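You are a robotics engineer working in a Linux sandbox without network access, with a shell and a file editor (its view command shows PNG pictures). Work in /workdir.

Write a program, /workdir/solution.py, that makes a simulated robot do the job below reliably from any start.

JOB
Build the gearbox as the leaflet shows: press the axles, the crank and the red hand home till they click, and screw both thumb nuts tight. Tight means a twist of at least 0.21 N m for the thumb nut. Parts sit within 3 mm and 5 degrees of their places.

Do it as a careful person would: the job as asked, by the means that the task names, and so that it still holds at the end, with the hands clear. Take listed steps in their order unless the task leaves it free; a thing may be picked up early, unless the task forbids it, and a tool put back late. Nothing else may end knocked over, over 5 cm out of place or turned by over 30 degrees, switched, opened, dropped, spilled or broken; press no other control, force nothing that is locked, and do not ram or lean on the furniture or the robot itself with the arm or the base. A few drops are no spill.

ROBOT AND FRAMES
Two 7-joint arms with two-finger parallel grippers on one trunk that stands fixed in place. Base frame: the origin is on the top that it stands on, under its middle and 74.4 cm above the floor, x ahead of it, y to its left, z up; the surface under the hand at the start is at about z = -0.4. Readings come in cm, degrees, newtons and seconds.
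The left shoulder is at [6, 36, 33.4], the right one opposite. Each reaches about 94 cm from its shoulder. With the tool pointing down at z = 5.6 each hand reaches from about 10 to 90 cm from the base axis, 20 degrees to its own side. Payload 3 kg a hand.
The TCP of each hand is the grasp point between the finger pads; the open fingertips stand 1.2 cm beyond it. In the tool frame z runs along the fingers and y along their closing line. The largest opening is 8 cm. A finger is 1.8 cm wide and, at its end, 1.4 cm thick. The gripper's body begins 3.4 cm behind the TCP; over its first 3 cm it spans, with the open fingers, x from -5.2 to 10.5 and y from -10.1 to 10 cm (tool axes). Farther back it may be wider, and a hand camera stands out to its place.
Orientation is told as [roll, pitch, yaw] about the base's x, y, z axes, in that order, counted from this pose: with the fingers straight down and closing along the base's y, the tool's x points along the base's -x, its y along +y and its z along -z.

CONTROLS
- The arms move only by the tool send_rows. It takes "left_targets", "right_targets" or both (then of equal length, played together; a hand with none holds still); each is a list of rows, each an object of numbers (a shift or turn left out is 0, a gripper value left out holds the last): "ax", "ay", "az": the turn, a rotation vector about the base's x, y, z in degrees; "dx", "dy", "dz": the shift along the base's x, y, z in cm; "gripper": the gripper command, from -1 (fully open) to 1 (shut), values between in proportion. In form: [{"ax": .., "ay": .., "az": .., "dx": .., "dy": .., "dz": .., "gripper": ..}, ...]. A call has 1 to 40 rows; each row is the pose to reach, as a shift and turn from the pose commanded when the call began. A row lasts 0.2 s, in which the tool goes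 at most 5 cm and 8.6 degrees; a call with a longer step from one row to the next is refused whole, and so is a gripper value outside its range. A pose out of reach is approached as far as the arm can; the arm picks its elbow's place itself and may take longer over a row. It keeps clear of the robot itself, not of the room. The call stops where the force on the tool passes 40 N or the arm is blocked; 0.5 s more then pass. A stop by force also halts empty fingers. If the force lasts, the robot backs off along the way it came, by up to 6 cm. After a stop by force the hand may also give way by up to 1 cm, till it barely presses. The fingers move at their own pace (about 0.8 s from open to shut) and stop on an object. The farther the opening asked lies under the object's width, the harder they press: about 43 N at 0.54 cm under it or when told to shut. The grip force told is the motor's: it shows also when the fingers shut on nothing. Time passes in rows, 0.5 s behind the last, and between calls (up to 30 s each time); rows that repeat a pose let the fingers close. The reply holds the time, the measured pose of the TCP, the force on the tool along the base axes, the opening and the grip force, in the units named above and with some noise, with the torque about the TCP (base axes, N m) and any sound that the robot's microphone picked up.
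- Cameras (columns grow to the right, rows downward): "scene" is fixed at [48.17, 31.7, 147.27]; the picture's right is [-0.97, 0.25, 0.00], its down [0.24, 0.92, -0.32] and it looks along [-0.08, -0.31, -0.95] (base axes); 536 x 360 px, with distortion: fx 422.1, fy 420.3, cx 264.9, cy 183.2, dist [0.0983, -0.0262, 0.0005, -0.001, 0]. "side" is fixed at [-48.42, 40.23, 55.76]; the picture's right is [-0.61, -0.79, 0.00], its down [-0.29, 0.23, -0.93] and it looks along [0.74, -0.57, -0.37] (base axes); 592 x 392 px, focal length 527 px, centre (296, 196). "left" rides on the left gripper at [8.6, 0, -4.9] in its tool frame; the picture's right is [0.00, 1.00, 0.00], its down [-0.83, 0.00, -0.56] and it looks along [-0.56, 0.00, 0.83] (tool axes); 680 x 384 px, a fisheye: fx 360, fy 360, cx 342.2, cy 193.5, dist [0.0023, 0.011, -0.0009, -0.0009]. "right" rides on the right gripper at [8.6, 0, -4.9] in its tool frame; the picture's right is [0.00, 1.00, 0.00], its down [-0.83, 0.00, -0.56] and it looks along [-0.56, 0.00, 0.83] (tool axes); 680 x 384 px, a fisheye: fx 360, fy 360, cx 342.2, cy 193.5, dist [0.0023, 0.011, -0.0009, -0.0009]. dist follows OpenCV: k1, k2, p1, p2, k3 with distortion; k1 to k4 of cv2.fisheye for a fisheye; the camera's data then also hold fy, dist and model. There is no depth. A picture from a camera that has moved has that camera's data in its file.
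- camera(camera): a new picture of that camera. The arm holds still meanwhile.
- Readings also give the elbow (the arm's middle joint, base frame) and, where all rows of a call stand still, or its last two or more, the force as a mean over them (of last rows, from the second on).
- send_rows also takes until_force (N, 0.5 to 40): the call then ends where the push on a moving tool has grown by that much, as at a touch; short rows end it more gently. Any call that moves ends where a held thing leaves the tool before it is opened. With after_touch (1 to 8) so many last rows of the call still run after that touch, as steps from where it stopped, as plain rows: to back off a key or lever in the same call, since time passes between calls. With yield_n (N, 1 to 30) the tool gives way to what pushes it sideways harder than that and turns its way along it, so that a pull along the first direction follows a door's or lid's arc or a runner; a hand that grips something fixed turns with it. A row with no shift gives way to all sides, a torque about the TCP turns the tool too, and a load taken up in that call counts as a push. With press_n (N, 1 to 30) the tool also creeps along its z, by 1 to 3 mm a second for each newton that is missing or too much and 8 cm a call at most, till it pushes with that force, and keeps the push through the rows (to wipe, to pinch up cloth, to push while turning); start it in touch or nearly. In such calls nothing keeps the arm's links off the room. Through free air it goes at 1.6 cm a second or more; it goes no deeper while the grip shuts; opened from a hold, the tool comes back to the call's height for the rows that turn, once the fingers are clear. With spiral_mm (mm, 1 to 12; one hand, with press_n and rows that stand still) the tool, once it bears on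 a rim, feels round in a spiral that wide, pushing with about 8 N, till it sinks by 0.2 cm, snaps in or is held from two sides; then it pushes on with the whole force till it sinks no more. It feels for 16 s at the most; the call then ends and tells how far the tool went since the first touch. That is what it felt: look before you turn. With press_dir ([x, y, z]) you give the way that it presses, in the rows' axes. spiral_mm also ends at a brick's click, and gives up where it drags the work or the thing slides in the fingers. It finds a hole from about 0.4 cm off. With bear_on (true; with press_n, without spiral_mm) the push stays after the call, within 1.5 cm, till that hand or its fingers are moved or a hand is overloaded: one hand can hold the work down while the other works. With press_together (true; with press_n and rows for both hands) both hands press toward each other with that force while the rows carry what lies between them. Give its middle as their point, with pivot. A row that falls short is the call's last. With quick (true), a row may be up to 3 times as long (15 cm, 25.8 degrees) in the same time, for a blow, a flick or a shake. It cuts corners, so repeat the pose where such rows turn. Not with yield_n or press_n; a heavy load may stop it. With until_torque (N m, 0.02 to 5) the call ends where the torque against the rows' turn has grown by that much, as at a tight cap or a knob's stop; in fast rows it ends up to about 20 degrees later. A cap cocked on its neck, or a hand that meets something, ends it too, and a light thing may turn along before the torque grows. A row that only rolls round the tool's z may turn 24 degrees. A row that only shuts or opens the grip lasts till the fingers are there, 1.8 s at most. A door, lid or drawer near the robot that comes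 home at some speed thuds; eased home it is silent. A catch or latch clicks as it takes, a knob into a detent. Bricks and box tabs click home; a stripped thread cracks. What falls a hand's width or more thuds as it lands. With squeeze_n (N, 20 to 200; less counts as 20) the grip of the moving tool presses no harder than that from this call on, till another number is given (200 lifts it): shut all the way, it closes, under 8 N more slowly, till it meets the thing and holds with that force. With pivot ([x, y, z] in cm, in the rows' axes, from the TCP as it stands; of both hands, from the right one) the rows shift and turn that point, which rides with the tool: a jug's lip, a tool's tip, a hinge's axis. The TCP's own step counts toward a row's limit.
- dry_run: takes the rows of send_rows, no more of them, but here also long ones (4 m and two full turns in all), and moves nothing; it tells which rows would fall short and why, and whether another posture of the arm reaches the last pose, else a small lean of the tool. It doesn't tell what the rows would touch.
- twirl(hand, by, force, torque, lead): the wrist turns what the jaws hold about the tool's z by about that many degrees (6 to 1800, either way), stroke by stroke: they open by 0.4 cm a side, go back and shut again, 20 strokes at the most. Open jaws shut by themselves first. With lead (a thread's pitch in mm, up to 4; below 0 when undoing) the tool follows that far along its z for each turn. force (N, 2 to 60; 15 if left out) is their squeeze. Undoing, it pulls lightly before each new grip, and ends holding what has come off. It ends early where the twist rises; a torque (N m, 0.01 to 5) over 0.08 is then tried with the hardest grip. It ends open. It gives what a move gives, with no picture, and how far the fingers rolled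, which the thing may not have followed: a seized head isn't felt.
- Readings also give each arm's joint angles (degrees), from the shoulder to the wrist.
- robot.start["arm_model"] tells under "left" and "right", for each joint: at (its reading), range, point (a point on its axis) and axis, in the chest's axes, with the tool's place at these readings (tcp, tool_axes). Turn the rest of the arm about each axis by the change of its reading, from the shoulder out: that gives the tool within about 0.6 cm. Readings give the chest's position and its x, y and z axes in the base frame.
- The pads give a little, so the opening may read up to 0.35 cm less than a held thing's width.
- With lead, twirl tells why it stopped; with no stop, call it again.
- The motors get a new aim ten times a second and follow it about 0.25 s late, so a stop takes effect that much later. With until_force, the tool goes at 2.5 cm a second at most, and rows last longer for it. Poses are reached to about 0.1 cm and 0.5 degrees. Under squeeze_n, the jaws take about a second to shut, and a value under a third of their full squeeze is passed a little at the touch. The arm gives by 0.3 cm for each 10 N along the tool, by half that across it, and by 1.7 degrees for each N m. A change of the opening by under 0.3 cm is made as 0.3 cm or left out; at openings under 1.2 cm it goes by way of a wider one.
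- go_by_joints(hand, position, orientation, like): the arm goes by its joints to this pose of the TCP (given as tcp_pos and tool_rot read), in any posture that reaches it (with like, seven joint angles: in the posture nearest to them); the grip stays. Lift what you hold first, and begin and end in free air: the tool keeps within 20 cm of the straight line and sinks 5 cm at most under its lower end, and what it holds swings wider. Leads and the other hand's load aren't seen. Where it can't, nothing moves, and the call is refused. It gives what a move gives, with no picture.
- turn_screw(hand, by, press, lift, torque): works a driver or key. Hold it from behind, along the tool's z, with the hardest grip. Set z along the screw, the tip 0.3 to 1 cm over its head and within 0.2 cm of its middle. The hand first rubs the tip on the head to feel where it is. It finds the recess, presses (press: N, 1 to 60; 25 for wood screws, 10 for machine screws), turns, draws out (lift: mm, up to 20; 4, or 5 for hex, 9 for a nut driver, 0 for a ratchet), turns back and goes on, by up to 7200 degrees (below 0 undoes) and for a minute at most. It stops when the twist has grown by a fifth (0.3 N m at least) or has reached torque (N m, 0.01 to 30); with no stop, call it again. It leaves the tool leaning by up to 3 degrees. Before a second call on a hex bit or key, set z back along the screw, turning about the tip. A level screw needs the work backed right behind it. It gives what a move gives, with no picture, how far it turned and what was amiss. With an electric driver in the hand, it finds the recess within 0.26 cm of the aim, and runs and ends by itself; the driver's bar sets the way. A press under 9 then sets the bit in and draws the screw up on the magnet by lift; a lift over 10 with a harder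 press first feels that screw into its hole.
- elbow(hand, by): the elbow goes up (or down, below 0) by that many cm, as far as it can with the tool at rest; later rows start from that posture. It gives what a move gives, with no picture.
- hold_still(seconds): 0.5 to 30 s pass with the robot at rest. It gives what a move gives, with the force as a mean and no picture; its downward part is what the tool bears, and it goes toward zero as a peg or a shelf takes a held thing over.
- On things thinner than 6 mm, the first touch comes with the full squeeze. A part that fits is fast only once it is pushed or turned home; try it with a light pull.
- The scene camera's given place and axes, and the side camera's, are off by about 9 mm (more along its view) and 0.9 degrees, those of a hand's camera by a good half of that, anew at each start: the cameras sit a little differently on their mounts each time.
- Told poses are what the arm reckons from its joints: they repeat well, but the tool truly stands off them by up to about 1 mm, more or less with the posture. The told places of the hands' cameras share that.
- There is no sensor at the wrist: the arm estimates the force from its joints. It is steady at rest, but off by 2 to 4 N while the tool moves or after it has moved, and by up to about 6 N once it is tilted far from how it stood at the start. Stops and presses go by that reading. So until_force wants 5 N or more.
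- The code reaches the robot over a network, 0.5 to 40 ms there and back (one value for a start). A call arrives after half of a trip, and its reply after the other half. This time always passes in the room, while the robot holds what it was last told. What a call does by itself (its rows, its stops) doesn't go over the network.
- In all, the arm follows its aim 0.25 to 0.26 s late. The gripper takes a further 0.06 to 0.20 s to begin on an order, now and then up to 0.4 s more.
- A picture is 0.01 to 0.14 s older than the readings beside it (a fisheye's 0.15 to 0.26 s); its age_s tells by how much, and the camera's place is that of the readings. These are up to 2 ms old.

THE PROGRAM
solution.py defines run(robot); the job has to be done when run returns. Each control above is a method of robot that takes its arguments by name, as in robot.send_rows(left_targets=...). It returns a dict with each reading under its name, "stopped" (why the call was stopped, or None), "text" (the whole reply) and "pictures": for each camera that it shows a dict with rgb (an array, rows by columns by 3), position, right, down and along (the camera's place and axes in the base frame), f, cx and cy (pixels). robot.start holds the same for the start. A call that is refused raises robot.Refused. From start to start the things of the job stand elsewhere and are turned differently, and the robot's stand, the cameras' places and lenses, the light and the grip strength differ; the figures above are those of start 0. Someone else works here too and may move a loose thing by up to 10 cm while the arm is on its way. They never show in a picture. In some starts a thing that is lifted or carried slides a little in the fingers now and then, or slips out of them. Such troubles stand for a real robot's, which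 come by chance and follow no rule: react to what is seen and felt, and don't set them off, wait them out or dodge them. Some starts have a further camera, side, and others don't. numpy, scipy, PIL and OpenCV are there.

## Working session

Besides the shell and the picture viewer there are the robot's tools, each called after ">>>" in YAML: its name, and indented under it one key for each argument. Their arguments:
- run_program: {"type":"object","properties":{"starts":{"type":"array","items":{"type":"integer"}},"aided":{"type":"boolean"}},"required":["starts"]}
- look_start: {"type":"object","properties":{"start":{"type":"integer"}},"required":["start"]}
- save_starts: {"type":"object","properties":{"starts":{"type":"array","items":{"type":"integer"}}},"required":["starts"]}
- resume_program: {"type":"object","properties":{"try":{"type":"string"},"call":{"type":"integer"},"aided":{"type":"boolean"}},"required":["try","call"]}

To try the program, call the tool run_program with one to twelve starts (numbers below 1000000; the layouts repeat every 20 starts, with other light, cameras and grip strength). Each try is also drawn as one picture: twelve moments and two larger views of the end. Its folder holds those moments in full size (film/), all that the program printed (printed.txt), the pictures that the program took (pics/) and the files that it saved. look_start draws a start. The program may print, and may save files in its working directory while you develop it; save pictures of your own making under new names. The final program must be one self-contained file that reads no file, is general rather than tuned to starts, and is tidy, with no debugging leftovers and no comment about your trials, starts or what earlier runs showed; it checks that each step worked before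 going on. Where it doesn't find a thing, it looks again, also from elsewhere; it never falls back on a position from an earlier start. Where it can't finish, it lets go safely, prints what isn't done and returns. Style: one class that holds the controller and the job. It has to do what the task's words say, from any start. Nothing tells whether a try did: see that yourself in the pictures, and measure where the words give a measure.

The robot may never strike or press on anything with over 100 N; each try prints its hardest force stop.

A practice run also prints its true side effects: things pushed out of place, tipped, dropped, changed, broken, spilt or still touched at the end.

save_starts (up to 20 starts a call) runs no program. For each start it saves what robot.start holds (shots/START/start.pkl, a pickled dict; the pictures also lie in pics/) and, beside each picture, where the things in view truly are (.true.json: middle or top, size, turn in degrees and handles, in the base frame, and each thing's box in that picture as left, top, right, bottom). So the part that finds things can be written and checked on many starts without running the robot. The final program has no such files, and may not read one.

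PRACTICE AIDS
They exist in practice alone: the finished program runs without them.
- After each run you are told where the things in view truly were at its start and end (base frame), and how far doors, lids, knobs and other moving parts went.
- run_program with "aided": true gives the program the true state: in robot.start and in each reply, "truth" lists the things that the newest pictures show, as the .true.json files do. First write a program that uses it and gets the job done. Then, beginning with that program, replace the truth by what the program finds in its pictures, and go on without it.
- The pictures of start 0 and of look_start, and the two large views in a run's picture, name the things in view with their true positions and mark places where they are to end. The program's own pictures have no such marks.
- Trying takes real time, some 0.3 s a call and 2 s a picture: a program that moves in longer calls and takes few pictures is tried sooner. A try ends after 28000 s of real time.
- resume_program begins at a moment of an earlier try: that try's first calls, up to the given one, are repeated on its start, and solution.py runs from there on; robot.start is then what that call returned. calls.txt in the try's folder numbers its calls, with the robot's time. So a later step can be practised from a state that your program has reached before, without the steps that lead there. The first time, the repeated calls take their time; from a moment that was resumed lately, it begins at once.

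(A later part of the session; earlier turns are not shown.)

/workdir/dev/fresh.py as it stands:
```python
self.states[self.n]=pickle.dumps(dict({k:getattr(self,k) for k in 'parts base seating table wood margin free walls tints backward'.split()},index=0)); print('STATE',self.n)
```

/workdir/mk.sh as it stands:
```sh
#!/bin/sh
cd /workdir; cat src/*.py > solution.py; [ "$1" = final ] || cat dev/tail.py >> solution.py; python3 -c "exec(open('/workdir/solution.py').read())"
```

View /workdir/runs/059_start1085/film.png

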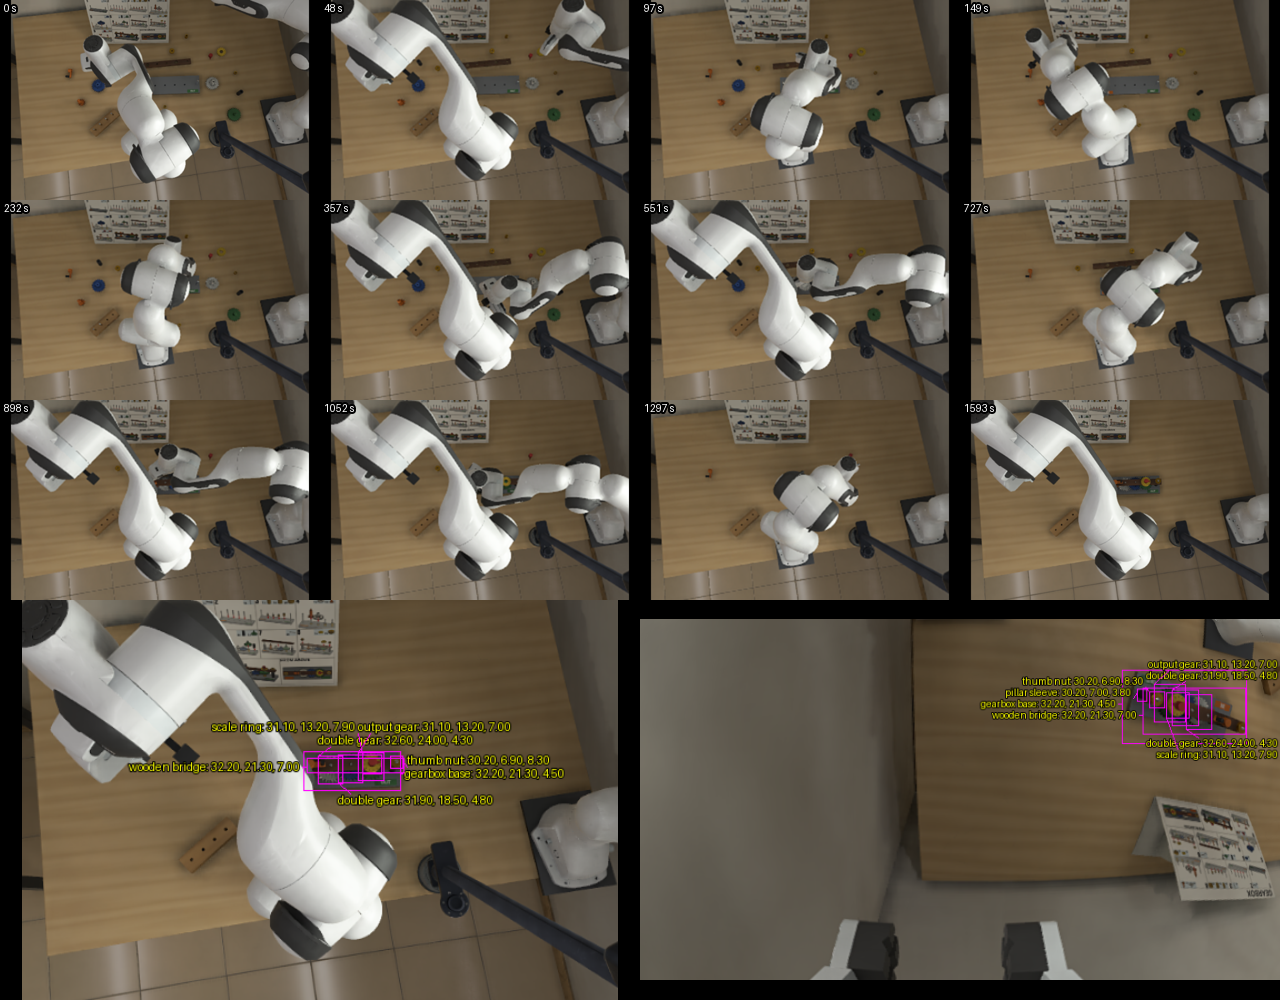

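```bash
cd /workdir && cat dev/nuts3.py | head -20; grep -E "torque grew" runs/059*/printed.txt runs/053*/printed.txt | sed 's/  */ /g' | cut -c1-230 | head -6; grep -n "passed\|40 N\|42 N" runs/059_start1085/printed.txt | sed 's/  */ /g' | cut -c1-200
```

```text
import sys,re,glob
for f in sorted(g for p in sys.argv[1:] for g in glob.glob(f'/workdir/runs/{p}*/printed.txt')):
    t=open(f).read()
    for blk in re.split(r'^STEP ',t,flags=re.M)[1:]:
        if 'nut' not in blk.split('\n')[0] or 'free turn' not in blk: continue
        b=blk[blk.rindex('free turn'):]; out=[]; last=None; tot=0; n=0
        for l in b.split('\n'):
            m=re.search(r"#\d+ . send (\{.*?\})? *\[(.*?)\] \[(.*?)\] F \[(.*?)\] Tz (\S+) op (\S+) (\S+)",l)
            if not m: continue
            yaw=float(m[3].split()[2])
            if m[1] and 'until_torque' in m[1]:
                d=(last-yaw+20)%360-20; tot+=d
                if 'squeeze' not in m[1]: out.append(f"{d:.0f}:{m[5]}{'*'*('torque grew' in l)}"); F=m[7]
                elif 'torque grew' in l: out.append(f'R{d:.0f}*')
                if not out: n=tot
            last=yaw
        print(f.split('/')[-2][9:],f'{n/360:.1f}+{(tot-n)/360:.1f}t F{F}',*out[-7:],'|',*re.findall(r'feel .*-> (\S+)',blk))
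runs/059_start1022/printed.txt: #651 l send {'until_torque': 0.3} [ 31.54 -17.49 9.74] [ 0. 0.1 -8.4] F [ 3. -0.9 -0.6] Tz 0.0 op 2.9 29.4 the torque grew by the amount asked 
runs/059_start1022/printed.txt: #663 l send {'until_torque': 0.3} [ 31.48 -17.49 9.74] [ 0.1 0.1 -6.6] F [ 2. -0.3 0.3] Tz -0.18 op 2.92 28.7 the torque grew by the amount asked 
runs/059_start1022/printed.txt: #869 r send {'until_torque': 0.3} [ 21.97 -44.73 10.03] [ 0. 41. 12.9] F [-1.4 0.5 1.6] Tz -0.23 op 2.93 29.4 the torque grew by the amount asked 
runs/059_start1022/printed.txt: #875 r send {'until_torque': 0.3} [ 22.04 -44.7 9.98] [ 0.1 41.1 16.6] F [-0.4 2.1 1.4] Tz 0.0 op 2.92 29.3 the torque grew by the amount asked 
runs/059_start1071/printed.txt: #833 r send {'until_torque': 0.3} [34.62 35.25 10.06] [ 0.1 -19.8 177.3] F [ 0. -1.7 2.1] Tz 0.01 op 2.92 25.8 the torque grew by the amount asked 
runs/059_start1071/printed.txt: #839 r send {'until_torque': 0.3} [34.59 35.26 10.09] [ -0.1 -19.8 175.4] F [ 1. 0.2 -0.6] Tz -0.08 op 2.92 26.6 the torque grew by the amount asked 
69: #86 l send {'until_force': 7} [32.01 21.39 2.6 ] [ 0. -19.8 157.5] F [-0.6 -1.1 -0.8] Tz -0.01 op 0.0 0.0 the force on the tool passed its limit at 40 N (the readings are from 
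540: #477 l send {'until_force': 7} [30.41 6.93 7.75] [ 0.2 -0.1 127.4] F [ 0. -2.7 -0.9] Tz -0.04 op 1.33 0.0 the force on the tool passed its limit at 42 N (the readings are from 
```

```bash
cd /workdir && python3 dev/nuts3.py 053 059; ./mk.sh final; awk 'length>120' solution.py; python3 -m pyflakes solution.py 2>/dev/null; rm -rf /tmp/src_060; cp -r src /tmp/src_060; tail -4 solution.py; wc solution.py
```

```text
114 7.2+0.4t F34.6 5:-0.22* R124* 18:-0.04* | 0.76 0.01
114 6.5+1.6t F31.5 R188* 19:-0.06 16:-0.09* 2:-0.34* | 0.76 0.01
117 7.2+0.5t F22.7 10:-0.02* 10:-0.01* | 0.77 0.039
117 5.9+1.6t F23.0 R106* 1:-0.05* 1:0.0* | 0.75 -0.01
119 5.9+1.6t F34.6 R106* 0:-0.37* 1:-0.31* | 0.75 0.01
119 7.2+0.7t F32.8 2:-0.22* 1:-0.15* | 0.75 0.0
1022 7.2+2.0t F28.7 20:0.02 15:0.0* 20:0.03 13:-0.18* | 0.79 0.02
1022 7.7+0.3t F29.3 5:-0.23* 1:0.0* | 0.85 0.09
1071 6.2+1.1t F26.6 19:0.34 20:0.26 2:0.01* 4:-0.08* | 0.649 -0.081
1071 6.6+0.7t F25.7 6:-0.1* 14:-0.06* | 0.66 -0.11
1085 6.9+0.4t F22.7 10:0.12* 10:-0.05* | 0.73 -0.01
1085 7.2+0.7t F23.1 12:-0.06* 16:-0.1* | 0.731 -0.019
71 5.9+1.0t F32.9 R64* R55* 1:-0.27* R24* 1:-0.18* | 0.73 0.01
71 5.9+1.8t F32.8 R105* 1:-0.19* R72* 1:-0.18* | 0.76 0.0


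def run(robot):
    GearboxBuilder(robot).build()
  1876  12905 112245 solution.py
```

>>> run_program:
  starts: [125,126,127,128,130,131,132,140,141,142,143,144]

```text
start 125: the program ran to its end; ended at 2406 s after 1399 calls; force stops 1, the hardest at 40 N; side effects: none; picture: runs/060_start125/film.png
truly, at the start (base frame, cm): gearbox base middle [32.2, 21.3, 5.4], turned -97.0 degrees; short brass collar middle [33.5, -16.3, 0.5], turned 73.0 degrees; short brass collar middle [20.8, 26.0, 0.5], turned 25.0 degrees; medium brass collar middle [59.3, 7.0, 1.0], turned -9.0 degrees; tall brass collar middle [9.4, 20.1, 1.6], turned -91.0 degrees; input pinion middle [30.8, 70.8, 3.4], turned -78.0 degrees; double gear middle [29.7, -2.3, 2.1], turned -81.0 degrees; double gear middle [38.7, 60.5, 1.6], turned -52.0 degrees; output gear middle [10.4, -10.5, 2.6], turned -178.0 degrees; pillar sleeve middle [51.1, 57.9, 2.7], turned -26.0 degrees; pillar sleeve middle [21.5, -15.4, 2.7], turned -165.0 degrees; wooden bridge middle [45.5, 23.5, 0.5], turned -94.0 degrees; scale ring middle [47.0, -11.0, 0.4], turned 14.0 degrees; steel axle middle [14.2, 64.5, 4.3], turned -146.0 degrees; steel axle middle [16.4, 61.2, 4.3], turned -146.0 degrees; steel axle middle [18.6, 57.9, 4.3], turned -146.0 degrees
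truly, at the end (base frame, cm): gearbox base middle [35.0, 22.3, 5.4], turned -88.0 degrees; short brass collar middle [34.7, 30.5, 2.5], turned 126.0 degrees; short brass collar middle [34.8, 25.1, 2.5], turned 52.0 degrees; medium brass collar middle [35.1, 19.6, 3.0], turned 19.0 degrees; tall brass collar middle [35.2, 14.2, 3.6], turned 7.0 degrees; input pinion middle [34.8, 30.5, 6.4], turned -124.0 degrees; double gear middle [34.8, 25.1, 5.1], turned -73.0 degrees; double gear middle [35.1, 19.6, 5.7], turned -108.0 degrees; output gear middle [35.2, 14.3, 7.8], turned -125.0 degrees; pillar sleeve middle [34.5, 36.8, 4.7], turned -58.0 degrees; pillar sleeve middle [35.4, 7.9, 4.7], turned 180.0 degrees; wooden bridge middle [34.9, 22.4, 7.8], turned 92.0 degrees; scale ring middle [35.2, 14.3, 8.8], turned -13.0 degrees; steel axle middle [34.7, 30.5, 4.5], turned 166.0 degrees; steel axle middle [34.9, 25.1, 4.5], turned 44.0 degrees; steel axle middle [35.0, 19.6, 4.5], turned 123.0 degrees
The axle has clicked home.
Setback: the axle is not at its place.
The axle has clicked home.
The axle has clicked home.
Setback: the axle slipped.
The axle has clicked home.
The short collar is in place.
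The short collar is in place.
The medium collar is in place.
The tall collar is in place.
The pinion is in place.
The white gear is in place.
The blue gear is in place.
The green gear is in place.
The sleeve is in place.
The sleeve is in place.
Setback: the base is not where it was.
Setback: the base is not where it was.
Setback: the base is not where it was.
Setback: the base is not where it was.
The bridge is in place.
The ring is in place.
Setback: the base is not where it was.
The nut is in place.
The nut is in place.
The crank has clicked home.
The red hand has clicked home.
The gearbox is built.

start 126: the program ran to its end; ended at 1858 s after 1059 calls; force stops 1, the hardest at 54 N; side effects: none; picture: runs/060_start126/film.png
truly, at the start (base frame, cm): gearbox base middle [19.6, 12.1, 4.9], turned -118.0 degrees; short brass collar middle [38.1, -25.6, 0.0], turned -90.0 degrees; short brass collar middle [42.9, -19.9, 0.0], turned 76.0 degrees; medium brass collar middle [38.0, 10.9, 0.5], turned 25.0 degrees; tall brass collar middle [49.2, -30.2, 1.1], turned 88.0 degrees; input pinion middle [55.2, 49.9, 2.9], turned 165.0 degrees; double gear middle [8.1, -19.8, 1.6], turned 163.0 degrees; double gear middle [33.9, 65.1, 1.1], turned -68.0 degrees; output gear middle [41.5, -12.9, 2.1], turned -102.0 degrees; pillar sleeve middle [56.2, 59.1, 2.2], turned -168.0 degrees; pillar sleeve middle [36.7, -3.7, 2.2], turned 35.0 degrees; wooden bridge middle [44.8, 20.8, 0.0], turned -93.0 degrees; scale ring middle [53.1, -14.5, -0.1], turned 15.0 degrees; steel axle middle [30.1, 48.1, 3.8], turned 160.0 degrees; steel axle middle [28.8, 44.4, 3.8], turned 160.0 degrees; steel axle middle [27.4, 40.6, 3.8], turned 160.0 degrees
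truly, at the end (base frame, cm): gearbox base middle [19.7, 11.9, 4.9], turned -119.0 degrees; short brass collar middle [21.0, 14.3, 2.0], turned 15.0 degrees; short brass collar middle [23.7, 19.1, 2.0], turned 131.0 degrees; medium brass collar middle [18.3, 9.6, 2.5], turned 46.0 degrees; tall brass collar middle [15.7, 4.8, 3.1], turned 155.0 degrees; input pinion middle [23.7, 19.1, 5.9], turned 99.0 degrees; double gear middle [21.0, 14.3, 4.6], turned 28.0 degrees; double gear middle [18.3, 9.6, 5.2], turned -121.0 degrees; output gear middle [15.7, 4.8, 7.3], turned -71.0 degrees; pillar sleeve middle [26.7, 24.7, 4.2], turned 133.0 degrees; pillar sleeve middle [12.7, -0.7, 4.2], turned 6.0 degrees; wooden bridge middle [19.8, 12.0, 7.3], turned -119.0 degrees; scale ring middle [15.7, 4.8, 8.3], turned 53.0 degrees; steel axle middle [23.7, 19.1, 4.0], turned 88.0 degrees; steel axle middle [21.0, 14.3, 4.0], turned 74.0 degrees; steel axle middle [18.4, 9.5, 4.0], turned 136.0 degrees
The axle has clicked home.
The axle has clicked home.
The axle has clicked home.
The axle has clicked home.
The short collar is in place.
The short collar is in place.
The medium collar is in place.
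The tall collar is in place.
The pinion is in place.
The white gear is in place.
The blue gear is in place.
The green gear is in place.
The sleeve is in place.
The sleeve is in place.
Setback: the base is not where it was.
Setback: the fingers missed the bridge.
The bridge is in place.
The ring is in place.
The nut is in place.
The nut is in place.
The crank has clicked home.
The red hand has clicked home.
The gearbox is built.

start 127: the program ran to its end; ended at 1664 s after 942 calls; force stops 1, the hardest at 40 N; side effects: none; picture: runs/060_start127/film.png
truly, at the start (base frame, cm): gearbox base middle [29.2, 21.3, 4.4], turned -81.0 degrees; short brass collar middle [13.4, -21.5, -0.5], turned 66.0 degrees; short brass collar middle [17.5, -11.2, -0.5], turned 35.0 degrees; medium brass collar middle [47.9, -9.4, 0.1], turned 106.0 degrees; tall brass collar middle [29.9, -17.3, 0.6], turned 20.0 degrees; input pinion middle [25.1, 62.2, 2.5], turned 40.0 degrees; double gear middle [12.5, 13.3, 1.2], turned 141.0 degrees; double gear middle [12.1, 47.3, 0.6], turned -78.0 degrees; output gear middle [31.4, -5.2, 1.7], turned 25.0 degrees; pillar sleeve middle [46.3, 22.6, 1.7], turned -2.0 degrees; pillar sleeve middle [50.3, 7.8, 1.7], turned -138.0 degrees; wooden bridge middle [39.2, 21.4, -0.5], turned -88.0 degrees; scale ring middle [41.5, -3.3, -0.5], turned 41.0 degrees; steel axle middle [25.6, 54.4, 3.4], turned -170.0 degrees; steel axle middle [26.3, 50.5, 3.4], turned -170.0 degrees; steel axle middle [27.0, 46.5, 3.4], turned -170.0 degrees
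truly, at the end (base frame, cm): gearbox base middle [29.2, 21.3, 4.4], turned -81.0 degrees; short brass collar middle [28.8, 24.0, 1.5], turned 28.0 degrees; short brass collar middle [27.9, 29.4, 1.5], turned 78.0 degrees; medium brass collar middle [29.6, 18.6, 2.1], turned 87.0 degrees; tall brass collar middle [30.5, 13.2, 2.6], turned 45.0 degrees; input pinion middle [27.9, 29.4, 5.5], turned -25.0 degrees; double gear middle [28.7, 24.0, 4.2], turned 100.0 degrees; double gear middle [29.5, 18.6, 4.7], turned 171.0 degrees; output gear middle [30.5, 13.2, 6.9], turned 51.0 degrees; pillar sleeve middle [31.5, 7.0, 3.7], turned -14.0 degrees; pillar sleeve middle [26.9, 35.6, 3.7], turned -56.0 degrees; wooden bridge middle [29.2, 21.3, 6.9], turned -81.0 degrees; scale ring middle [30.5, 13.2, 7.8], turned 46.0 degrees; steel axle middle [27.9, 29.4, 3.6], turned 100.0 degrees; steel axle middle [28.7, 24.0, 3.6], turned 133.0 degrees; steel axle middle [29.6, 18.6, 3.6], turned 129.0 degrees
The axle has clicked home.
The axle has clicked home.
The axle has clicked home.
The axle has clicked home.
The short collar is in place.
The short collar is in place.
The medium collar is in place.
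The tall collar is in place.
The pinion is in place.
The white gear is in place.
The blue gear is in place.
The green gear is in place.
The sleeve is in place.
The sleeve is in place.
The bridge is in place.
The ring is in place.
The nut is in place.
The nut is in place.
The crank has clicked home.
The red hand has clicked home.
The gearbox is built.

start 128: the program ran to its end; ended at 1622 s after 909 calls; force stops 1, the hardest at 40 N; side effects: none; picture: runs/060_start128/film.png
truly, at the start (base frame, cm): gearbox base middle [30.5, 22.8, 4.6], turned -86.0 degrees; short brass collar middle [46.5, 22.4, -0.3], turned 160.0 degrees; short brass collar middle [39.2, -6.3, -0.3], turned 17.0 degrees; medium brass collar middle [27.2, -30.8, 0.3], turned -151.0 degrees; tall brass collar middle [21.5, 11.6, 0.8], turned 9.0 degrees; input pinion middle [5.2, 55.0, 2.7], turned -116.0 degrees; double gear middle [37.5, -15.9, 1.4], turned -140.0 degrees; double gear middle [42.8, 53.8, 0.8], turned -94.0 degrees; output gear middle [16.4, -12.8, 1.9], turned 85.0 degrees; pillar sleeve middle [50.4, 37.1, 1.9], turned 77.0 degrees; pillar sleeve middle [24.3, -13.3, 1.9], turned -163.0 degrees; wooden bridge middle [41.5, 21.5, -0.3], turned -87.0 degrees; scale ring middle [52.1, -7.4, -0.3], turned 164.0 degrees; steel axle middle [28.0, 55.6, 3.6], turned -167.0 degrees; steel axle middle [28.9, 51.7, 3.6], turned -167.0 degrees; steel axle middle [29.8, 47.8, 3.6], turned -167.0 degrees
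truly, at the end (base frame, cm): gearbox base middle [30.4, 22.6, 4.6], turned -86.0 degrees; short brass collar middle [29.8, 30.7, 1.7], turned -130.0 degrees; short brass collar middle [30.2, 25.3, 1.7], turned -26.0 degrees; medium brass collar middle [30.6, 19.9, 2.3], turned -167.0 degrees; tall brass collar middle [31.0, 14.5, 2.8], turned -9.0 degrees; input pinion middle [29.8, 30.8, 5.7], turned -155.0 degrees; double gear middle [30.2, 25.3, 4.4], turned -109.0 degrees; double gear middle [30.6, 19.9, 4.9], turned -150.0 degrees; output gear middle [31.0, 14.5, 7.1], turned 155.0 degrees; pillar sleeve middle [31.6, 8.1, 3.9], turned -3.0 degrees; pillar sleeve middle [29.2, 37.0, 3.9], turned -94.0 degrees; wooden bridge middle [30.4, 22.7, 7.1], turned -86.0 degrees; scale ring middle [31.0, 14.5, 8.0], turned -148.0 degrees; steel axle middle [29.7, 30.8, 3.8], turned 140.0 degrees; steel axle middle [30.2, 25.3, 3.8], turned 127.0 degrees; steel axle middle [30.6, 19.9, 3.8], turned 126.0 degrees
The axle has clicked home.
The axle has clicked home.
The axle has clicked home.
The axle has clicked home.
The short collar is in place.
The short collar is in place.
The medium collar is in place.
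The tall collar is in place.
The pinion is in place.
The white gear is in place.
The blue gear is in place.
The green gear is in place.
The sleeve is in place.
The sleeve is in place.
The bridge is in place.
The ring is in place.
The nut is in place.
The nut is in place.
The crank has clicked home.
The red hand has clicked home.
The gearbox is built.

start 130: the program ran to its end; ended at 1762 s after 918 calls; force stops 0; side effects: none; picture: runs/060_start130/film.png
truly, at the start (base frame, cm): gearbox base middle [31.2, 8.5, 4.7], turned -80.0 degrees; short brass collar middle [32.6, -13.4, -0.2], turned -131.0 degrees; short brass collar middle [17.5, 20.5, -0.2], turned 146.0 degrees; medium brass collar middle [58.5, -25.0, 0.3], turned 107.0 degrees; tall brass collar middle [20.3, 2.8, 0.9], turned 133.0 degrees; input pinion middle [45.9, 26.4, 2.7], turned -102.0 degrees; double gear middle [9.4, 8.7, 1.4], turned -10.0 degrees; double gear middle [42.6, 39.4, 0.9], turned -84.0 degrees; output gear middle [40.4, -36.9, 1.9], turned -12.0 degrees; pillar sleeve middle [53.1, 19.2, 2.0], turned -18.0 degrees; pillar sleeve middle [48.3, -6.8, 2.0], turned 48.0 degrees; wooden bridge middle [41.5, 9.7, -0.2], turned -85.0 degrees; scale ring middle [47.4, -15.6, -0.3], turned -177.0 degrees; steel axle middle [26.3, 47.2, 3.6], turned -161.0 degrees; steel axle middle [27.6, 43.4, 3.6], turned -161.0 degrees; steel axle middle [29.0, 39.6, 3.6], turned -161.0 degrees
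truly, at the end (base frame, cm): gearbox base middle [31.2, 8.6, 4.7], turned -81.0 degrees; short brass collar middle [30.8, 11.3, 1.8], turned 117.0 degrees; medium brass collar middle [31.6, 5.9, 2.3], turned 106.0 degrees; tall brass collar middle [32.6, 0.5, 2.9], turned 146.0 degrees; input pinion middle [29.9, 16.7, 5.7], turned -64.0 degrees; double gear middle [30.8, 11.3, 4.4], turned 18.0 degrees; double gear middle [31.6, 5.9, 5.0], turned -103.0 degrees; output gear middle [32.5, 0.5, 7.1], turned -8.0 degrees; pillar sleeve middle [33.5, -5.7, 4.0], turned 47.0 degrees; pillar sleeve middle [28.9, 22.9, 4.0], turned 47.0 degrees; wooden bridge middle [31.2, 8.7, 7.1], turned 99.0 degrees; scale ring middle [32.5, 0.6, 8.1], turned -141.0 degrees; steel axle middle [31.7, 5.9, 3.8], turned 114.0 degrees; steel axle middle [32.6, 0.5, 3.8], turned -21.0 degrees; steel axle middle [30.8, 11.3, 3.8], turned -66.0 degrees; steel axle middle [29.9, 16.7, 3.8], turned -63.0 degrees
The axle has clicked home.
The axle has clicked home.
The axle has clicked home.
The axle has clicked home.
The short collar is in place.
The short collar is in place.
The medium collar is in place.
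The tall collar is in place.
The pinion is in place.
The white gear is in place.
Setback: the blue gear is not where it was.
The blue gear is in place.
The green gear is in place.
The sleeve is in place.
The sleeve is in place.
The bridge is in place.
The ring is in place.
Setback: the nut slipped.
Setback: the base is not where it was.
The nut is in place.
The nut is in place.
The crank has clicked home.
The red hand has clicked home.
The gearbox is built.

start 131: the program ran to its end; ended at 1238 s after 533 calls; force stops 0; side effects: none; picture: runs/060_start131/film.png
truly, at the start (base frame, cm): gearbox base middle [25.1, 24.3, 5.3], turned -130.0 degrees; short brass collar middle [13.3, 28.0, 0.4], turned -107.0 degrees; short brass collar middle [8.2, 18.9, 0.4], turned -35.0 degrees; medium brass collar middle [-10.7, -11.3, 1.0], turned -155.0 degrees; tall brass collar middle [6.3, 14.0, 1.5], turned -20.0 degrees; input pinion middle [45.1, 62.5, 3.4], turned -134.0 degrees; double gear middle [11.8, 1.9, 2.1], turned -37.0 degrees; double gear middle [23.9, 47.8, 1.5], turned -88.0 degrees; output gear middle [9.5, -12.1, 2.6], turned 30.0 degrees; pillar sleeve middle [44.8, 52.6, 2.6], turned -64.0 degrees; pillar sleeve middle [-0.3, -14.6, 2.6], turned -143.0 degrees; wooden bridge middle [39.8, 15.0, 0.4], turned -116.0 degrees; scale ring middle [38.2, -15.3, 0.4], turned -145.0 degrees; steel axle middle [51.6, 45.9, 4.3], turned 127.0 degrees; steel axle middle [48.5, 43.5, 4.3], turned 127.0 degrees; steel axle middle [45.3, 41.1, 4.3], turned 127.0 degrees
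truly, at the end (base frame, cm): gearbox base middle [25.1, 24.3, 5.3], turned -130.0 degrees; short brass collar middle [12.9, 28.1, 0.4], turned -107.0 degrees; short brass collar middle [30.4, 30.5, 2.4], turned -30.0 degrees; medium brass collar middle [-10.7, -11.3, 1.0], turned -155.0 degrees; tall brass collar middle [24.0, 4.0, 1.5], turned 9.0 degrees; input pinion middle [45.1, 62.5, 3.4], turned -134.0 degrees; double gear middle [11.8, 1.9, 2.1], turned -37.0 degrees; double gear middle [23.9, 47.8, 1.5], turned -88.0 degrees; output gear middle [9.5, -12.1, 2.6], turned 30.0 degrees; pillar sleeve middle [44.8, 52.6, 2.6], turned -64.0 degrees; pillar sleeve middle [-0.3, -14.6, 2.6], turned -143.0 degrees; wooden bridge middle [39.8, 15.0, 0.4], turned -116.0 degrees; scale ring middle [38.2, -15.3, 0.4], turned -145.0 degrees; steel axle middle [26.9, 26.4, 4.5], turned 81.0 degrees; steel axle middle [23.3, 22.2, 4.5], turned 88.0 degrees; steel axle middle [19.8, 18.1, 4.5], turned 80.0 degrees
Setback: no hand got at the short collar.
Setback: no hand got at the short collar.
Setback: no hand got at the short collar.
The axle has clicked home.
The axle has clicked home.
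Setback: the axle slipped.
The axle has clicked home.
The axle has clicked home.
The short collar is in place.
Setback: no hand got at the short collar.
Setback: no hand got at the short collar.
Setback: no hand got at the short collar.
Setback: no hand got at the short collar.
Setback: no hand got at the short collar.
Setback: no hand got at the short collar.
Setback: no hand got at the short collar.
Setback: no hand got at the short collar.
Setback: no hand got at the short collar.
Setback: no hand got at the short collar.
Setback: no hand got at the short collar.
Setback: no hand got at the short collar.
Setback: no hand got at the short collar.
Setback: no hand got at the short collar.
Setback: no hand got at the short collar.
Setback: no hand got at the short collar.
Setback: no hand got at the short collar.
Setback: no hand got at the short collar.
Setback: no hand got at the short collar.
Setback: no hand got at the short collar.
Setback: no hand got at the short collar.
Setback: no hand got at the short collar.
Setback: no hand got at the short collar.
Setback: no hand got at the short collar.
Stopped: too many tries at the short collar. Not done: short collar, medium collar, tall collar, pinion, white gear, blue gear, green gear, sleeve, sleeve, bridge, ring, nut, nut, crank, red hand.

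start 132: the program ran to its end; ended at 1834 s after 1083 calls; force stops 1, the hardest at 54 N; side effects: none; picture: runs/060_start132/film.png
truly, at the start (base frame, cm): gearbox base middle [31.9, 24.2, 4.5], turned -95.0 degrees; short brass collar middle [21.3, 24.3, -0.4], turned 175.0 degrees; short brass collar middle [39.7, 20.4, -0.4], turned -72.0 degrees; medium brass collar middle [20.2, 15.0, 0.1], turned 175.0 degrees; tall brass collar middle [60.0, -5.1, 0.7], turned 31.0 degrees; input pinion middle [7.2, 49.1, 2.5], turned 171.0 degrees; double gear middle [19.6, -14.5, 1.2], turned 69.0 degrees; double gear middle [47.9, 67.8, 0.7], turned -73.0 degrees; output gear middle [6.6, 11.5, 1.7], turned -86.0 degrees; pillar sleeve middle [33.2, 53.2, 1.7], turned 60.0 degrees; pillar sleeve middle [16.7, 27.3, 1.7], turned 103.0 degrees; wooden bridge middle [46.5, 15.3, -0.4], turned 76.0 degrees; scale ring middle [46.1, -11.8, -0.5], turned 14.0 degrees; steel axle middle [28.0, 61.2, 3.4], turned 177.0 degrees; steel axle middle [27.8, 57.2, 3.4], turned 177.0 degrees; steel axle middle [27.5, 53.2, 3.4], turned 177.0 degrees
truly, at the end (base frame, cm): gearbox base middle [31.7, 24.3, 4.5], turned -95.0 degrees; short brass collar middle [32.0, 27.0, 1.6], turned -84.0 degrees; short brass collar middle [32.4, 32.4, 1.6], turned -59.0 degrees; medium brass collar middle [31.6, 21.6, 2.1], turned 179.0 degrees; tall brass collar middle [31.1, 16.2, 2.7], turned 54.0 degrees; input pinion middle [32.4, 32.5, 5.5], turned 138.0 degrees; double gear middle [32.0, 27.0, 4.2], turned 90.0 degrees; double gear middle [31.5, 21.6, 4.8], turned -144.0 degrees; output gear middle [31.1, 16.1, 6.9], turned -54.0 degrees; pillar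 sleeve middle [32.9, 38.8, 3.7], turned 39.0 degrees; pillar sleeve middle [30.6, 9.9, 3.7], turned 97.0 degrees; wooden bridge middle [31.7, 24.3, 6.9], turned 86.0 degrees; scale ring middle [31.1, 16.1, 7.9], turned 50.0 degrees; steel axle middle [32.4, 32.5, 3.6], turned 113.0 degrees; steel axle middle [32.0, 27.0, 3.6], turned 114.0 degrees; steel axle middle [31.5, 21.6, 3.6], turned 98.0 degrees
The axle has clicked home.
The axle has clicked home.
The axle has clicked home.
The axle has clicked home.
The short collar is in place.
The short collar is in place.
The medium collar is in place.
The tall collar is in place.
The pinion is in place.
The white gear is in place.
The blue gear is in place.
The green gear is in place.
The sleeve is in place.
The sleeve is in place.
The bridge is in place.
The ring is in place.
The nut is in place.
The nut is in place.
The crank has clicked home.
The red hand has clicked home.
The gearbox is built.

start 140: the program ran to its end; ended at 1886 s after 1072 calls; force stops 0; side effects: none; picture: runs/060_start140/film.png
truly, at the start (base frame, cm): gearbox base middle [25.8, -18.6, 4.8], turned -89.0 degrees; short brass collar middle [8.0, -50.9, -0.1], turned 122.0 degrees; short brass collar middle [24.2, -38.6, -0.1], turned -50.0 degrees; medium brass collar middle [46.3, -52.8, 0.5], turned 154.0 degrees; tall brass collar middle [22.3, -49.0, 1.0], turned 32.0 degrees; input pinion middle [13.9, -24.0, 2.9], turned -5.0 degrees; double gear middle [38.4, -61.4, 1.6], turned -18.0 degrees; double gear middle [52.9, 24.9, 1.0], turned -179.0 degrees; output gear middle [14.6, -65.0, 2.1], turned 40.0 degrees; pillar sleeve middle [42.7, 25.3, 2.1], turned -112.0 degrees; pillar sleeve middle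 [34.8, -16.2, 2.1], turned 81.0 degrees; wooden bridge middle [42.3, -17.0, -0.1], turned -85.0 degrees; scale ring middle [59.6, -46.7, -0.1], turned -3.0 degrees; steel axle middle [29.8, 15.4, 3.8], turned -147.0 degrees; steel axle middle [32.0, 12.1, 3.8], turned -147.0 degrees; steel axle middle [34.2, 8.7, 3.8], turned -147.0 degrees
truly, at the end (base frame, cm): gearbox base middle [25.8, -18.7, 4.8], turned -88.0 degrees; medium brass collar middle [25.8, -21.5, 2.5], turned 180.0 degrees; tall brass collar middle [26.0, -26.9, 3.0], turned 64.0 degrees; input pinion middle [25.5, -10.6, 5.9], turned 17.0 degrees; double gear middle [25.7, -16.0, 4.6], turned 98.0 degrees; double gear middle [25.8, -21.5, 5.1], turned 56.0 degrees; output gear middle [26.0, -27.0, 7.3], turned 141.0 degrees; pillar sleeve middle [26.2, -33.3, 4.1], turned -112.0 degrees; pillar sleeve middle [25.4, -4.3, 4.1], turned 110.0 degrees; wooden bridge middle [25.8, -18.8, 7.3], turned -89.0 degrees; scale ring middle [26.0, -27.0, 8.2], turned 86.0 degrees; steel axle middle [26.0, -27.0, 4.0], turned -175.0 degrees; steel axle middle [25.8, -21.5, 4.0], turned -131.0 degrees; steel axle middle [25.7, -16.0, 4.0], turned -135.0 degrees; steel axle middle [25.5, -10.6, 4.0], turned -146.0 degrees; thumb nut middle [25.3, -4.2, 8.6], turned -89.0 degrees
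The axle has clicked home.
The axle has clicked home.
The axle has clicked home.
The axle has clicked home.
The short collar is in place.
The short collar is in place.
The medium collar is in place.
Setback: the tall collar slipped.
The tall collar is in place.
The pinion is in place.
Setback: the white gear slipped.
The white gear is in place.
The blue gear is in place.
The green gear is in place.
The sleeve is in place.
The sleeve is in place.
The bridge is in place.
The ring is in place.
The nut is in place.
Setback: the arm did not get there.
The nut is in place.
The crank has clicked home.
The red hand has clicked home.
The gearbox is built.

start 141: the program ran to its end; ended at 2160 s after 1106 calls; force stops 0; side effects: none; picture: runs/060_start141/film.png
truly, at the start (base frame, cm): gearbox base middle [27.7, 32.7, 5.0], turned -94.0 degrees; short brass collar middle [18.1, -7.3, 0.1], turned 37.0 degrees; short brass collar middle [42.3, -11.7, 0.1], turned 104.0 degrees; medium brass collar middle [33.7, 5.7, 0.7], turned 151.0 degrees; tall brass collar middle [15.4, 3.7, 1.2], turned -176.0 degrees; input pinion middle [34.0, 58.4, 3.1], turned 165.0 degrees; double gear middle [11.7, 23.1, 1.8], turned 70.0 degrees; double gear middle [35.3, 77.5, 1.2], turned 23.0 degrees; output gear middle [41.9, 4.4, 2.3], turned -87.0 degrees; pillar sleeve middle [46.3, 35.0, 2.3], turned 85.0 degrees; pillar sleeve middle [9.8, 14.4, 2.3], turned 174.0 degrees; wooden bridge middle [39.5, 26.5, 0.1], turned -93.0 degrees; scale ring middle [28.0, -7.5, 0.1], turned 2.0 degrees; steel axle middle [23.6, 67.6, 4.0], turned -167.0 degrees; steel axle middle [24.5, 63.7, 4.0], turned -167.0 degrees; steel axle middle [25.4, 59.8, 4.0],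 turned -167.0 degrees
truly, at the end (base frame, cm): gearbox base middle [27.7, 32.7, 5.0], turned -94.0 degrees; medium brass collar middle [27.5, 30.0, 2.7], turned -174.0 degrees; tall brass collar middle [27.1, 24.6, 3.2], turned 142.0 degrees; input pinion middle [28.4, 40.9, 6.1], turned 129.0 degrees; double gear middle [27.9, 35.5, 4.8], turned 77.0 degrees; double gear middle [27.6, 30.0, 5.3], turned -58.0 degrees; output gear middle [27.1, 24.6, 7.5], turned -23.0 degrees; pillar sleeve middle [28.8, 47.2, 4.3], turned 140.0 degrees; pillar sleeve middle [26.6, 18.3, 4.3], turned 78.0 degrees; wooden bridge middle [27.8, 32.7, 7.5], turned -94.0 degrees; scale ring middle [27.1, 24.6, 8.4], turned -106.0 degrees; steel axle middle [28.3, 40.9, 4.2], turned 128.0 degrees; steel axle middle [27.9, 35.4, 4.2], turned 128.0 degrees; steel axle middle [27.5, 30.0, 4.2], turned 147.0 degrees; steel axle middle [27.1, 24.6, 4.2], turned 162.0 degrees; thumb nut middle [26.6, 18.3, 8.8], turned 154.0 degrees
Setback: the axle slipped.
The axle has clicked home.
The axle has clicked home.
The axle has clicked home.
The axle has clicked home.
The short collar is in place.
The short collar is in place.
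The medium collar is in place.
The tall collar is in place.
The pinion is in place.
The white gear is in place.
Setback: the blue gear slipped.
The blue gear is in place.
The green gear is in place.
The sleeve is in place.
The sleeve is in place.
The bridge is in place.
The ring is in place.
The nut is in place.
The nut is in place.
The crank has clicked home.
The red hand has clicked home.
The gearbox is built.

start 142: the program ran to its end; ended at 2226 s after 1332 calls; force stops 0; side effects: none; picture: runs/060_start142/film.png
truly, at the start (base frame, cm): gearbox base middle [25.9, -21.2, 4.8], turned -109.0 degrees; short brass collar middle [43.5, -35.8, -0.1], turned 85.0 degrees; short brass collar middle [58.2, -42.9, -0.1], turned 158.0 degrees; medium brass collar middle [44.3, -31.5, 0.5], turned 14.0 degrees; tall brass collar middle [32.0, -52.7, 1.0], turned -60.0 degrees; input pinion middle [26.1, 9.2, 2.9], turned 46.0 degrees; double gear middle [18.0, -53.2, 1.6], turned 48.0 degrees; double gear middle [46.6, 15.2, 1.0], turned 88.0 degrees; output gear middle [37.8, -66.9, 2.1], turned -134.0 degrees; pillar sleeve middle [51.9, -24.0, 2.1], turned -114.0 degrees; pillar sleeve middle [45.9, -46.4, 2.1], turned 135.0 degrees; wooden bridge middle [42.0, -11.9, -0.1], turned -91.0 degrees; scale ring middle [34.1, -44.0, -0.1], turned 145.0 degrees; steel axle middle [16.7, 11.5, 3.8], turned -176.0 degrees; steel axle middle [17.0, 7.5, 3.8], turned -176.0 degrees; steel axle middle [17.2, 3.5, 3.8], turned -176.0 degrees
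truly, at the end (base frame, cm): gearbox base middle [25.9, -21.2, 4.8], turned -110.0 degrees; short brass collar middle [28.6, -13.5, 1.9], turned -149.0 degrees; medium brass collar middle [25.0, -23.8, 2.5], turned -157.0 degrees; tall brass collar middle [23.1, -28.9, 3.0], turned -51.0 degrees; input pinion middle [28.6, -13.5, 5.9], turned 36.0 degrees; double gear middle [26.8, -18.6, 4.6], turned 165.0 degrees; double gear middle [24.9, -23.8, 5.1], turned -85.0 degrees; output gear middle [23.2, -28.9, 7.3], turned -61.0 degrees; pillar sleeve middle [21.0, -34.8, 4.1], turned 168.0 degrees; pillar sleeve middle [30.7, -7.5, 4.1], turned -169.0 degrees; wooden bridge middle [25.9, -21.2, 7.3], turned -110.0 degrees; scale ring middle [23.1, -28.9, 8.2], turned 40.0 degrees; steel axle middle [28.6, -13.5, 4.0], turned 143.0 degrees; steel axle middle [26.8, -18.6, 4.0], turned 143.0 degrees; steel axle middle [24.9, -23.8, 4.0], turned 159.0 degrees; steel axle middle [23.1, -28.9, 4.0], turned -138.0 degrees
The axle has clicked home.
The axle has clicked home.
The axle has clicked home.
The axle has clicked home.
The short collar is in place.
The short collar is in place.
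The medium collar is in place.
The tall collar is in place.
The pinion is in place.
The white gear is in place.
The blue gear is in place.
The green gear is in place.
The sleeve is in place.
Setback: the sleeve is not where it was.
The sleeve is in place.
The bridge is in place.
The ring is in place.
The nut is in place.
Setback: the nut sits 33 mm high.
Setback: the fingers missed the nut.
The nut is in place.
The crank has clicked home.
The red hand has clicked home.
The gearbox is built.

start 143: the program ran to its end; ended at 1839 s after 1070 calls; force stops 0; side effects: none; picture: runs/060_start143/film.png
truly, at the start (base frame, cm): gearbox base middle [30.6, 15.5, 4.7], turned -90.0 degrees; short brass collar middle [27.1, -5.3, -0.2], turned 91.0 degrees; short brass collar middle [31.8, -12.1, -0.2], turned -19.0 degrees; medium brass collar middle [15.0, 15.3, 0.3], turned 174.0 degrees; tall brass collar middle [35.9, -34.9, 0.9], turned -66.0 degrees; input pinion middle [52.6, 29.9, 2.7], turned -142.0 degrees; double gear middle [40.0, -13.2, 1.4], turned 19.0 degrees; double gear middle [7.1, 52.0, 0.9], turned -153.0 degrees; output gear middle [46.1, -24.4, 1.9], turned 13.0 degrees; pillar sleeve middle [48.9, 46.9, 1.9], turned 0.0 degrees; pillar sleeve middle [38.9, 13.7, 1.9], turned -69.0 degrees; wooden bridge middle [43.9, 19.5, -0.2], turned -91.0 degrees; scale ring middle [54.8, -12.8, -0.3], turned 128.0 degrees; steel axle middle [27.1, 50.5, 3.6], turned -177.0 degrees; steel axle middle [27.2, 46.5, 3.6], turned -177.0 degrees; steel axle middle [27.4, 42.5, 3.6], turned -177.0 degrees
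truly, at the end (base frame, cm): gearbox base middle [32.1, 13.9, 4.7], turned -85.0 degrees; medium brass collar middle [32.4, 11.2, 2.3], turned 170.0 degrees; tall brass collar middle [32.9, 5.7, 2.9], turned -2.0 degrees; input pinion middle [31.4, 22.0, 5.7], turned 91.0 degrees; double gear middle [31.9, 16.6, 4.4], turned 83.0 degrees; double gear middle [32.3, 11.2, 5.0], turned 129.0 degrees; output gear middle [32.9, 5.7, 7.1], turned -39.0 degrees; pillar sleeve middle [33.4, -0.5, 3.9], turned -78.0 degrees; pillar sleeve middle [30.8, 28.3, 3.9], turned -105.0 degrees; wooden bridge middle [32.1, 13.8, 7.1], turned -85.0 degrees; scale ring middle [32.9, 5.7, 8.1], turned 166.0 degrees; steel axle middle [31.3, 22.0, 3.8], turned 125.0 degrees; steel axle middle [31.9, 16.6, 3.8], turned 112.0 degrees; steel axle middle [32.4, 11.2, 3.8], turned 124.0 degrees; steel axle middle [32.9, 5.7, 3.8], turned -84.0 degrees; thumb nut middle [30.8, 28.3, 8.4], turned -18.0 degrees
The axle has clicked home.
The axle has clicked home.
The axle has clicked home.
The axle has clicked home.
The short collar is in place.
The short collar is in place.
The medium collar is in place.
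The tall collar is in place.
Setback: the pinion slipped.
Setback: the base is not where it was.
Setback: the base is not where it was.
The pinion is in place.
The white gear is in place.
The blue gear is in place.
The green gear is in place.
The sleeve is in place.
The sleeve is in place.
The bridge is in place.
Setback: the ring slipped.
The ring is in place.
The nut is in place.
The nut is in place.
Setback: the crank slipped.
The crank has clicked home.
The red hand has clicked home.
The gearbox is built.

start 144: the program ran to its end; ended at 1513 s after 852 calls; force stops 0; side effects: none; picture: runs/060_start144/film.png
truly, at the start (base frame, cm): gearbox base middle [29.8, 16.9, 4.9], turned 77.0 degrees; short brass collar middle [20.5, -31.4, 0.0], turned -161.0 degrees; short brass collar middle [48.2, -7.8, 0.0], turned -118.0 degrees; medium brass collar middle [33.2, -29.4, 0.6], turned 142.0 degrees; tall brass collar middle [32.5, -7.6, 1.1], turned -2.0 degrees; input pinion middle [50.5, 16.6, 3.0], turned 115.0 degrees; double gear middle [22.4, -8.2, 1.7], turned 47.0 degrees; double gear middle [28.0, 48.8, 1.1], turned 65.0 degrees; output gear middle [11.7, -23.5, 2.2], turned -120.0 degrees; pillar sleeve middle [54.3, 55.3, 2.2], turned -96.0 degrees; pillar sleeve middle [36.9, -16.3, 2.2], turned -117.0 degrees; wooden bridge middle [42.1, 13.3, 0.0], turned -96.0 degrees; scale ring middle [44.7, -22.2, 0.0], turned -10.0 degrees; steel axle middle [40.1, 49.7, 3.9], turned 168.0 degrees; steel axle middle [39.3, 45.8, 3.9], turned 168.0 degrees; steel axle middle [38.5, 41.8, 3.9], turned 168.0 degrees
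truly, at the end (base frame, cm): gearbox base middle [29.9, 16.9, 4.9], turned 77.0 degrees; short brass collar middle [28.0, 9.0, 2.0], turned -103.0 degrees; medium brass collar middle [30.6, 19.5, 2.6], turned 119.0 degrees; tall brass collar middle [31.8, 24.9, 3.1], turned 4.0 degrees; input pinion middle [28.0, 9.0, 6.0], turned 115.0 degrees; double gear middle [29.3, 14.3, 4.7], turned 44.0 degrees; double gear middle [30.6, 19.5, 5.2], turned -14.0 degrees; output gear middle [31.8, 24.9, 7.4], turned -176.0 degrees; pillar sleeve middle [26.5, 2.8, 4.2], turned 174.0 degrees; pillar sleeve middle [33.3, 31.0, 4.2], turned -152.0 degrees; wooden bridge middle [30.0, 16.9, 7.4], turned -104.0 degrees; scale ring middle [31.8, 24.8, 8.4], turned 90.0 degrees; steel axle middle [28.0, 8.9, 4.1], turned 75.0 degrees; steel axle middle [31.8, 24.8, 4.1], turned 108.0 degrees; steel axle middle [29.2, 14.3, 4.1], turned 60.0 degrees; steel axle middle [30.5, 19.6, 4.1], turned 135.0 degrees
The axle has clicked home.
The axle has clicked home.
The axle has clicked home.
The axle has clicked home.
The short collar is in place.
The short collar is in place.
The medium collar is in place.
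The tall collar is in place.
The pinion is in place.
The white gear is in place.
The blue gear is in place.
The green gear is in place.
The sleeve is in place.
The sleeve is in place.
The bridge is in place.
The ring is in place.
The nut is in place.
The nut is in place.
The crank has clicked home.
The red hand has clicked home.
The gearbox is built.
```

```bash
cd /workdir; ls; ls -d runs/060*; ls runs/060_start144; wc -l solution.py; cat src/*.py | diff - solution.py | head
```

```text
data
dev
mk.sh
pics
runs
shots
solution.py
src
start0
v
runs/060_start125
runs/060_start126
runs/060_start127
runs/060_start128
runs/060_start130
runs/060_start131
runs/060_start132
runs/060_start140
runs/060_start141
runs/060_start142
runs/060_start143
runs/060_start144
calls.txt
film
film.png
pics
printed.txt
solution.py
1876 solution.py
```

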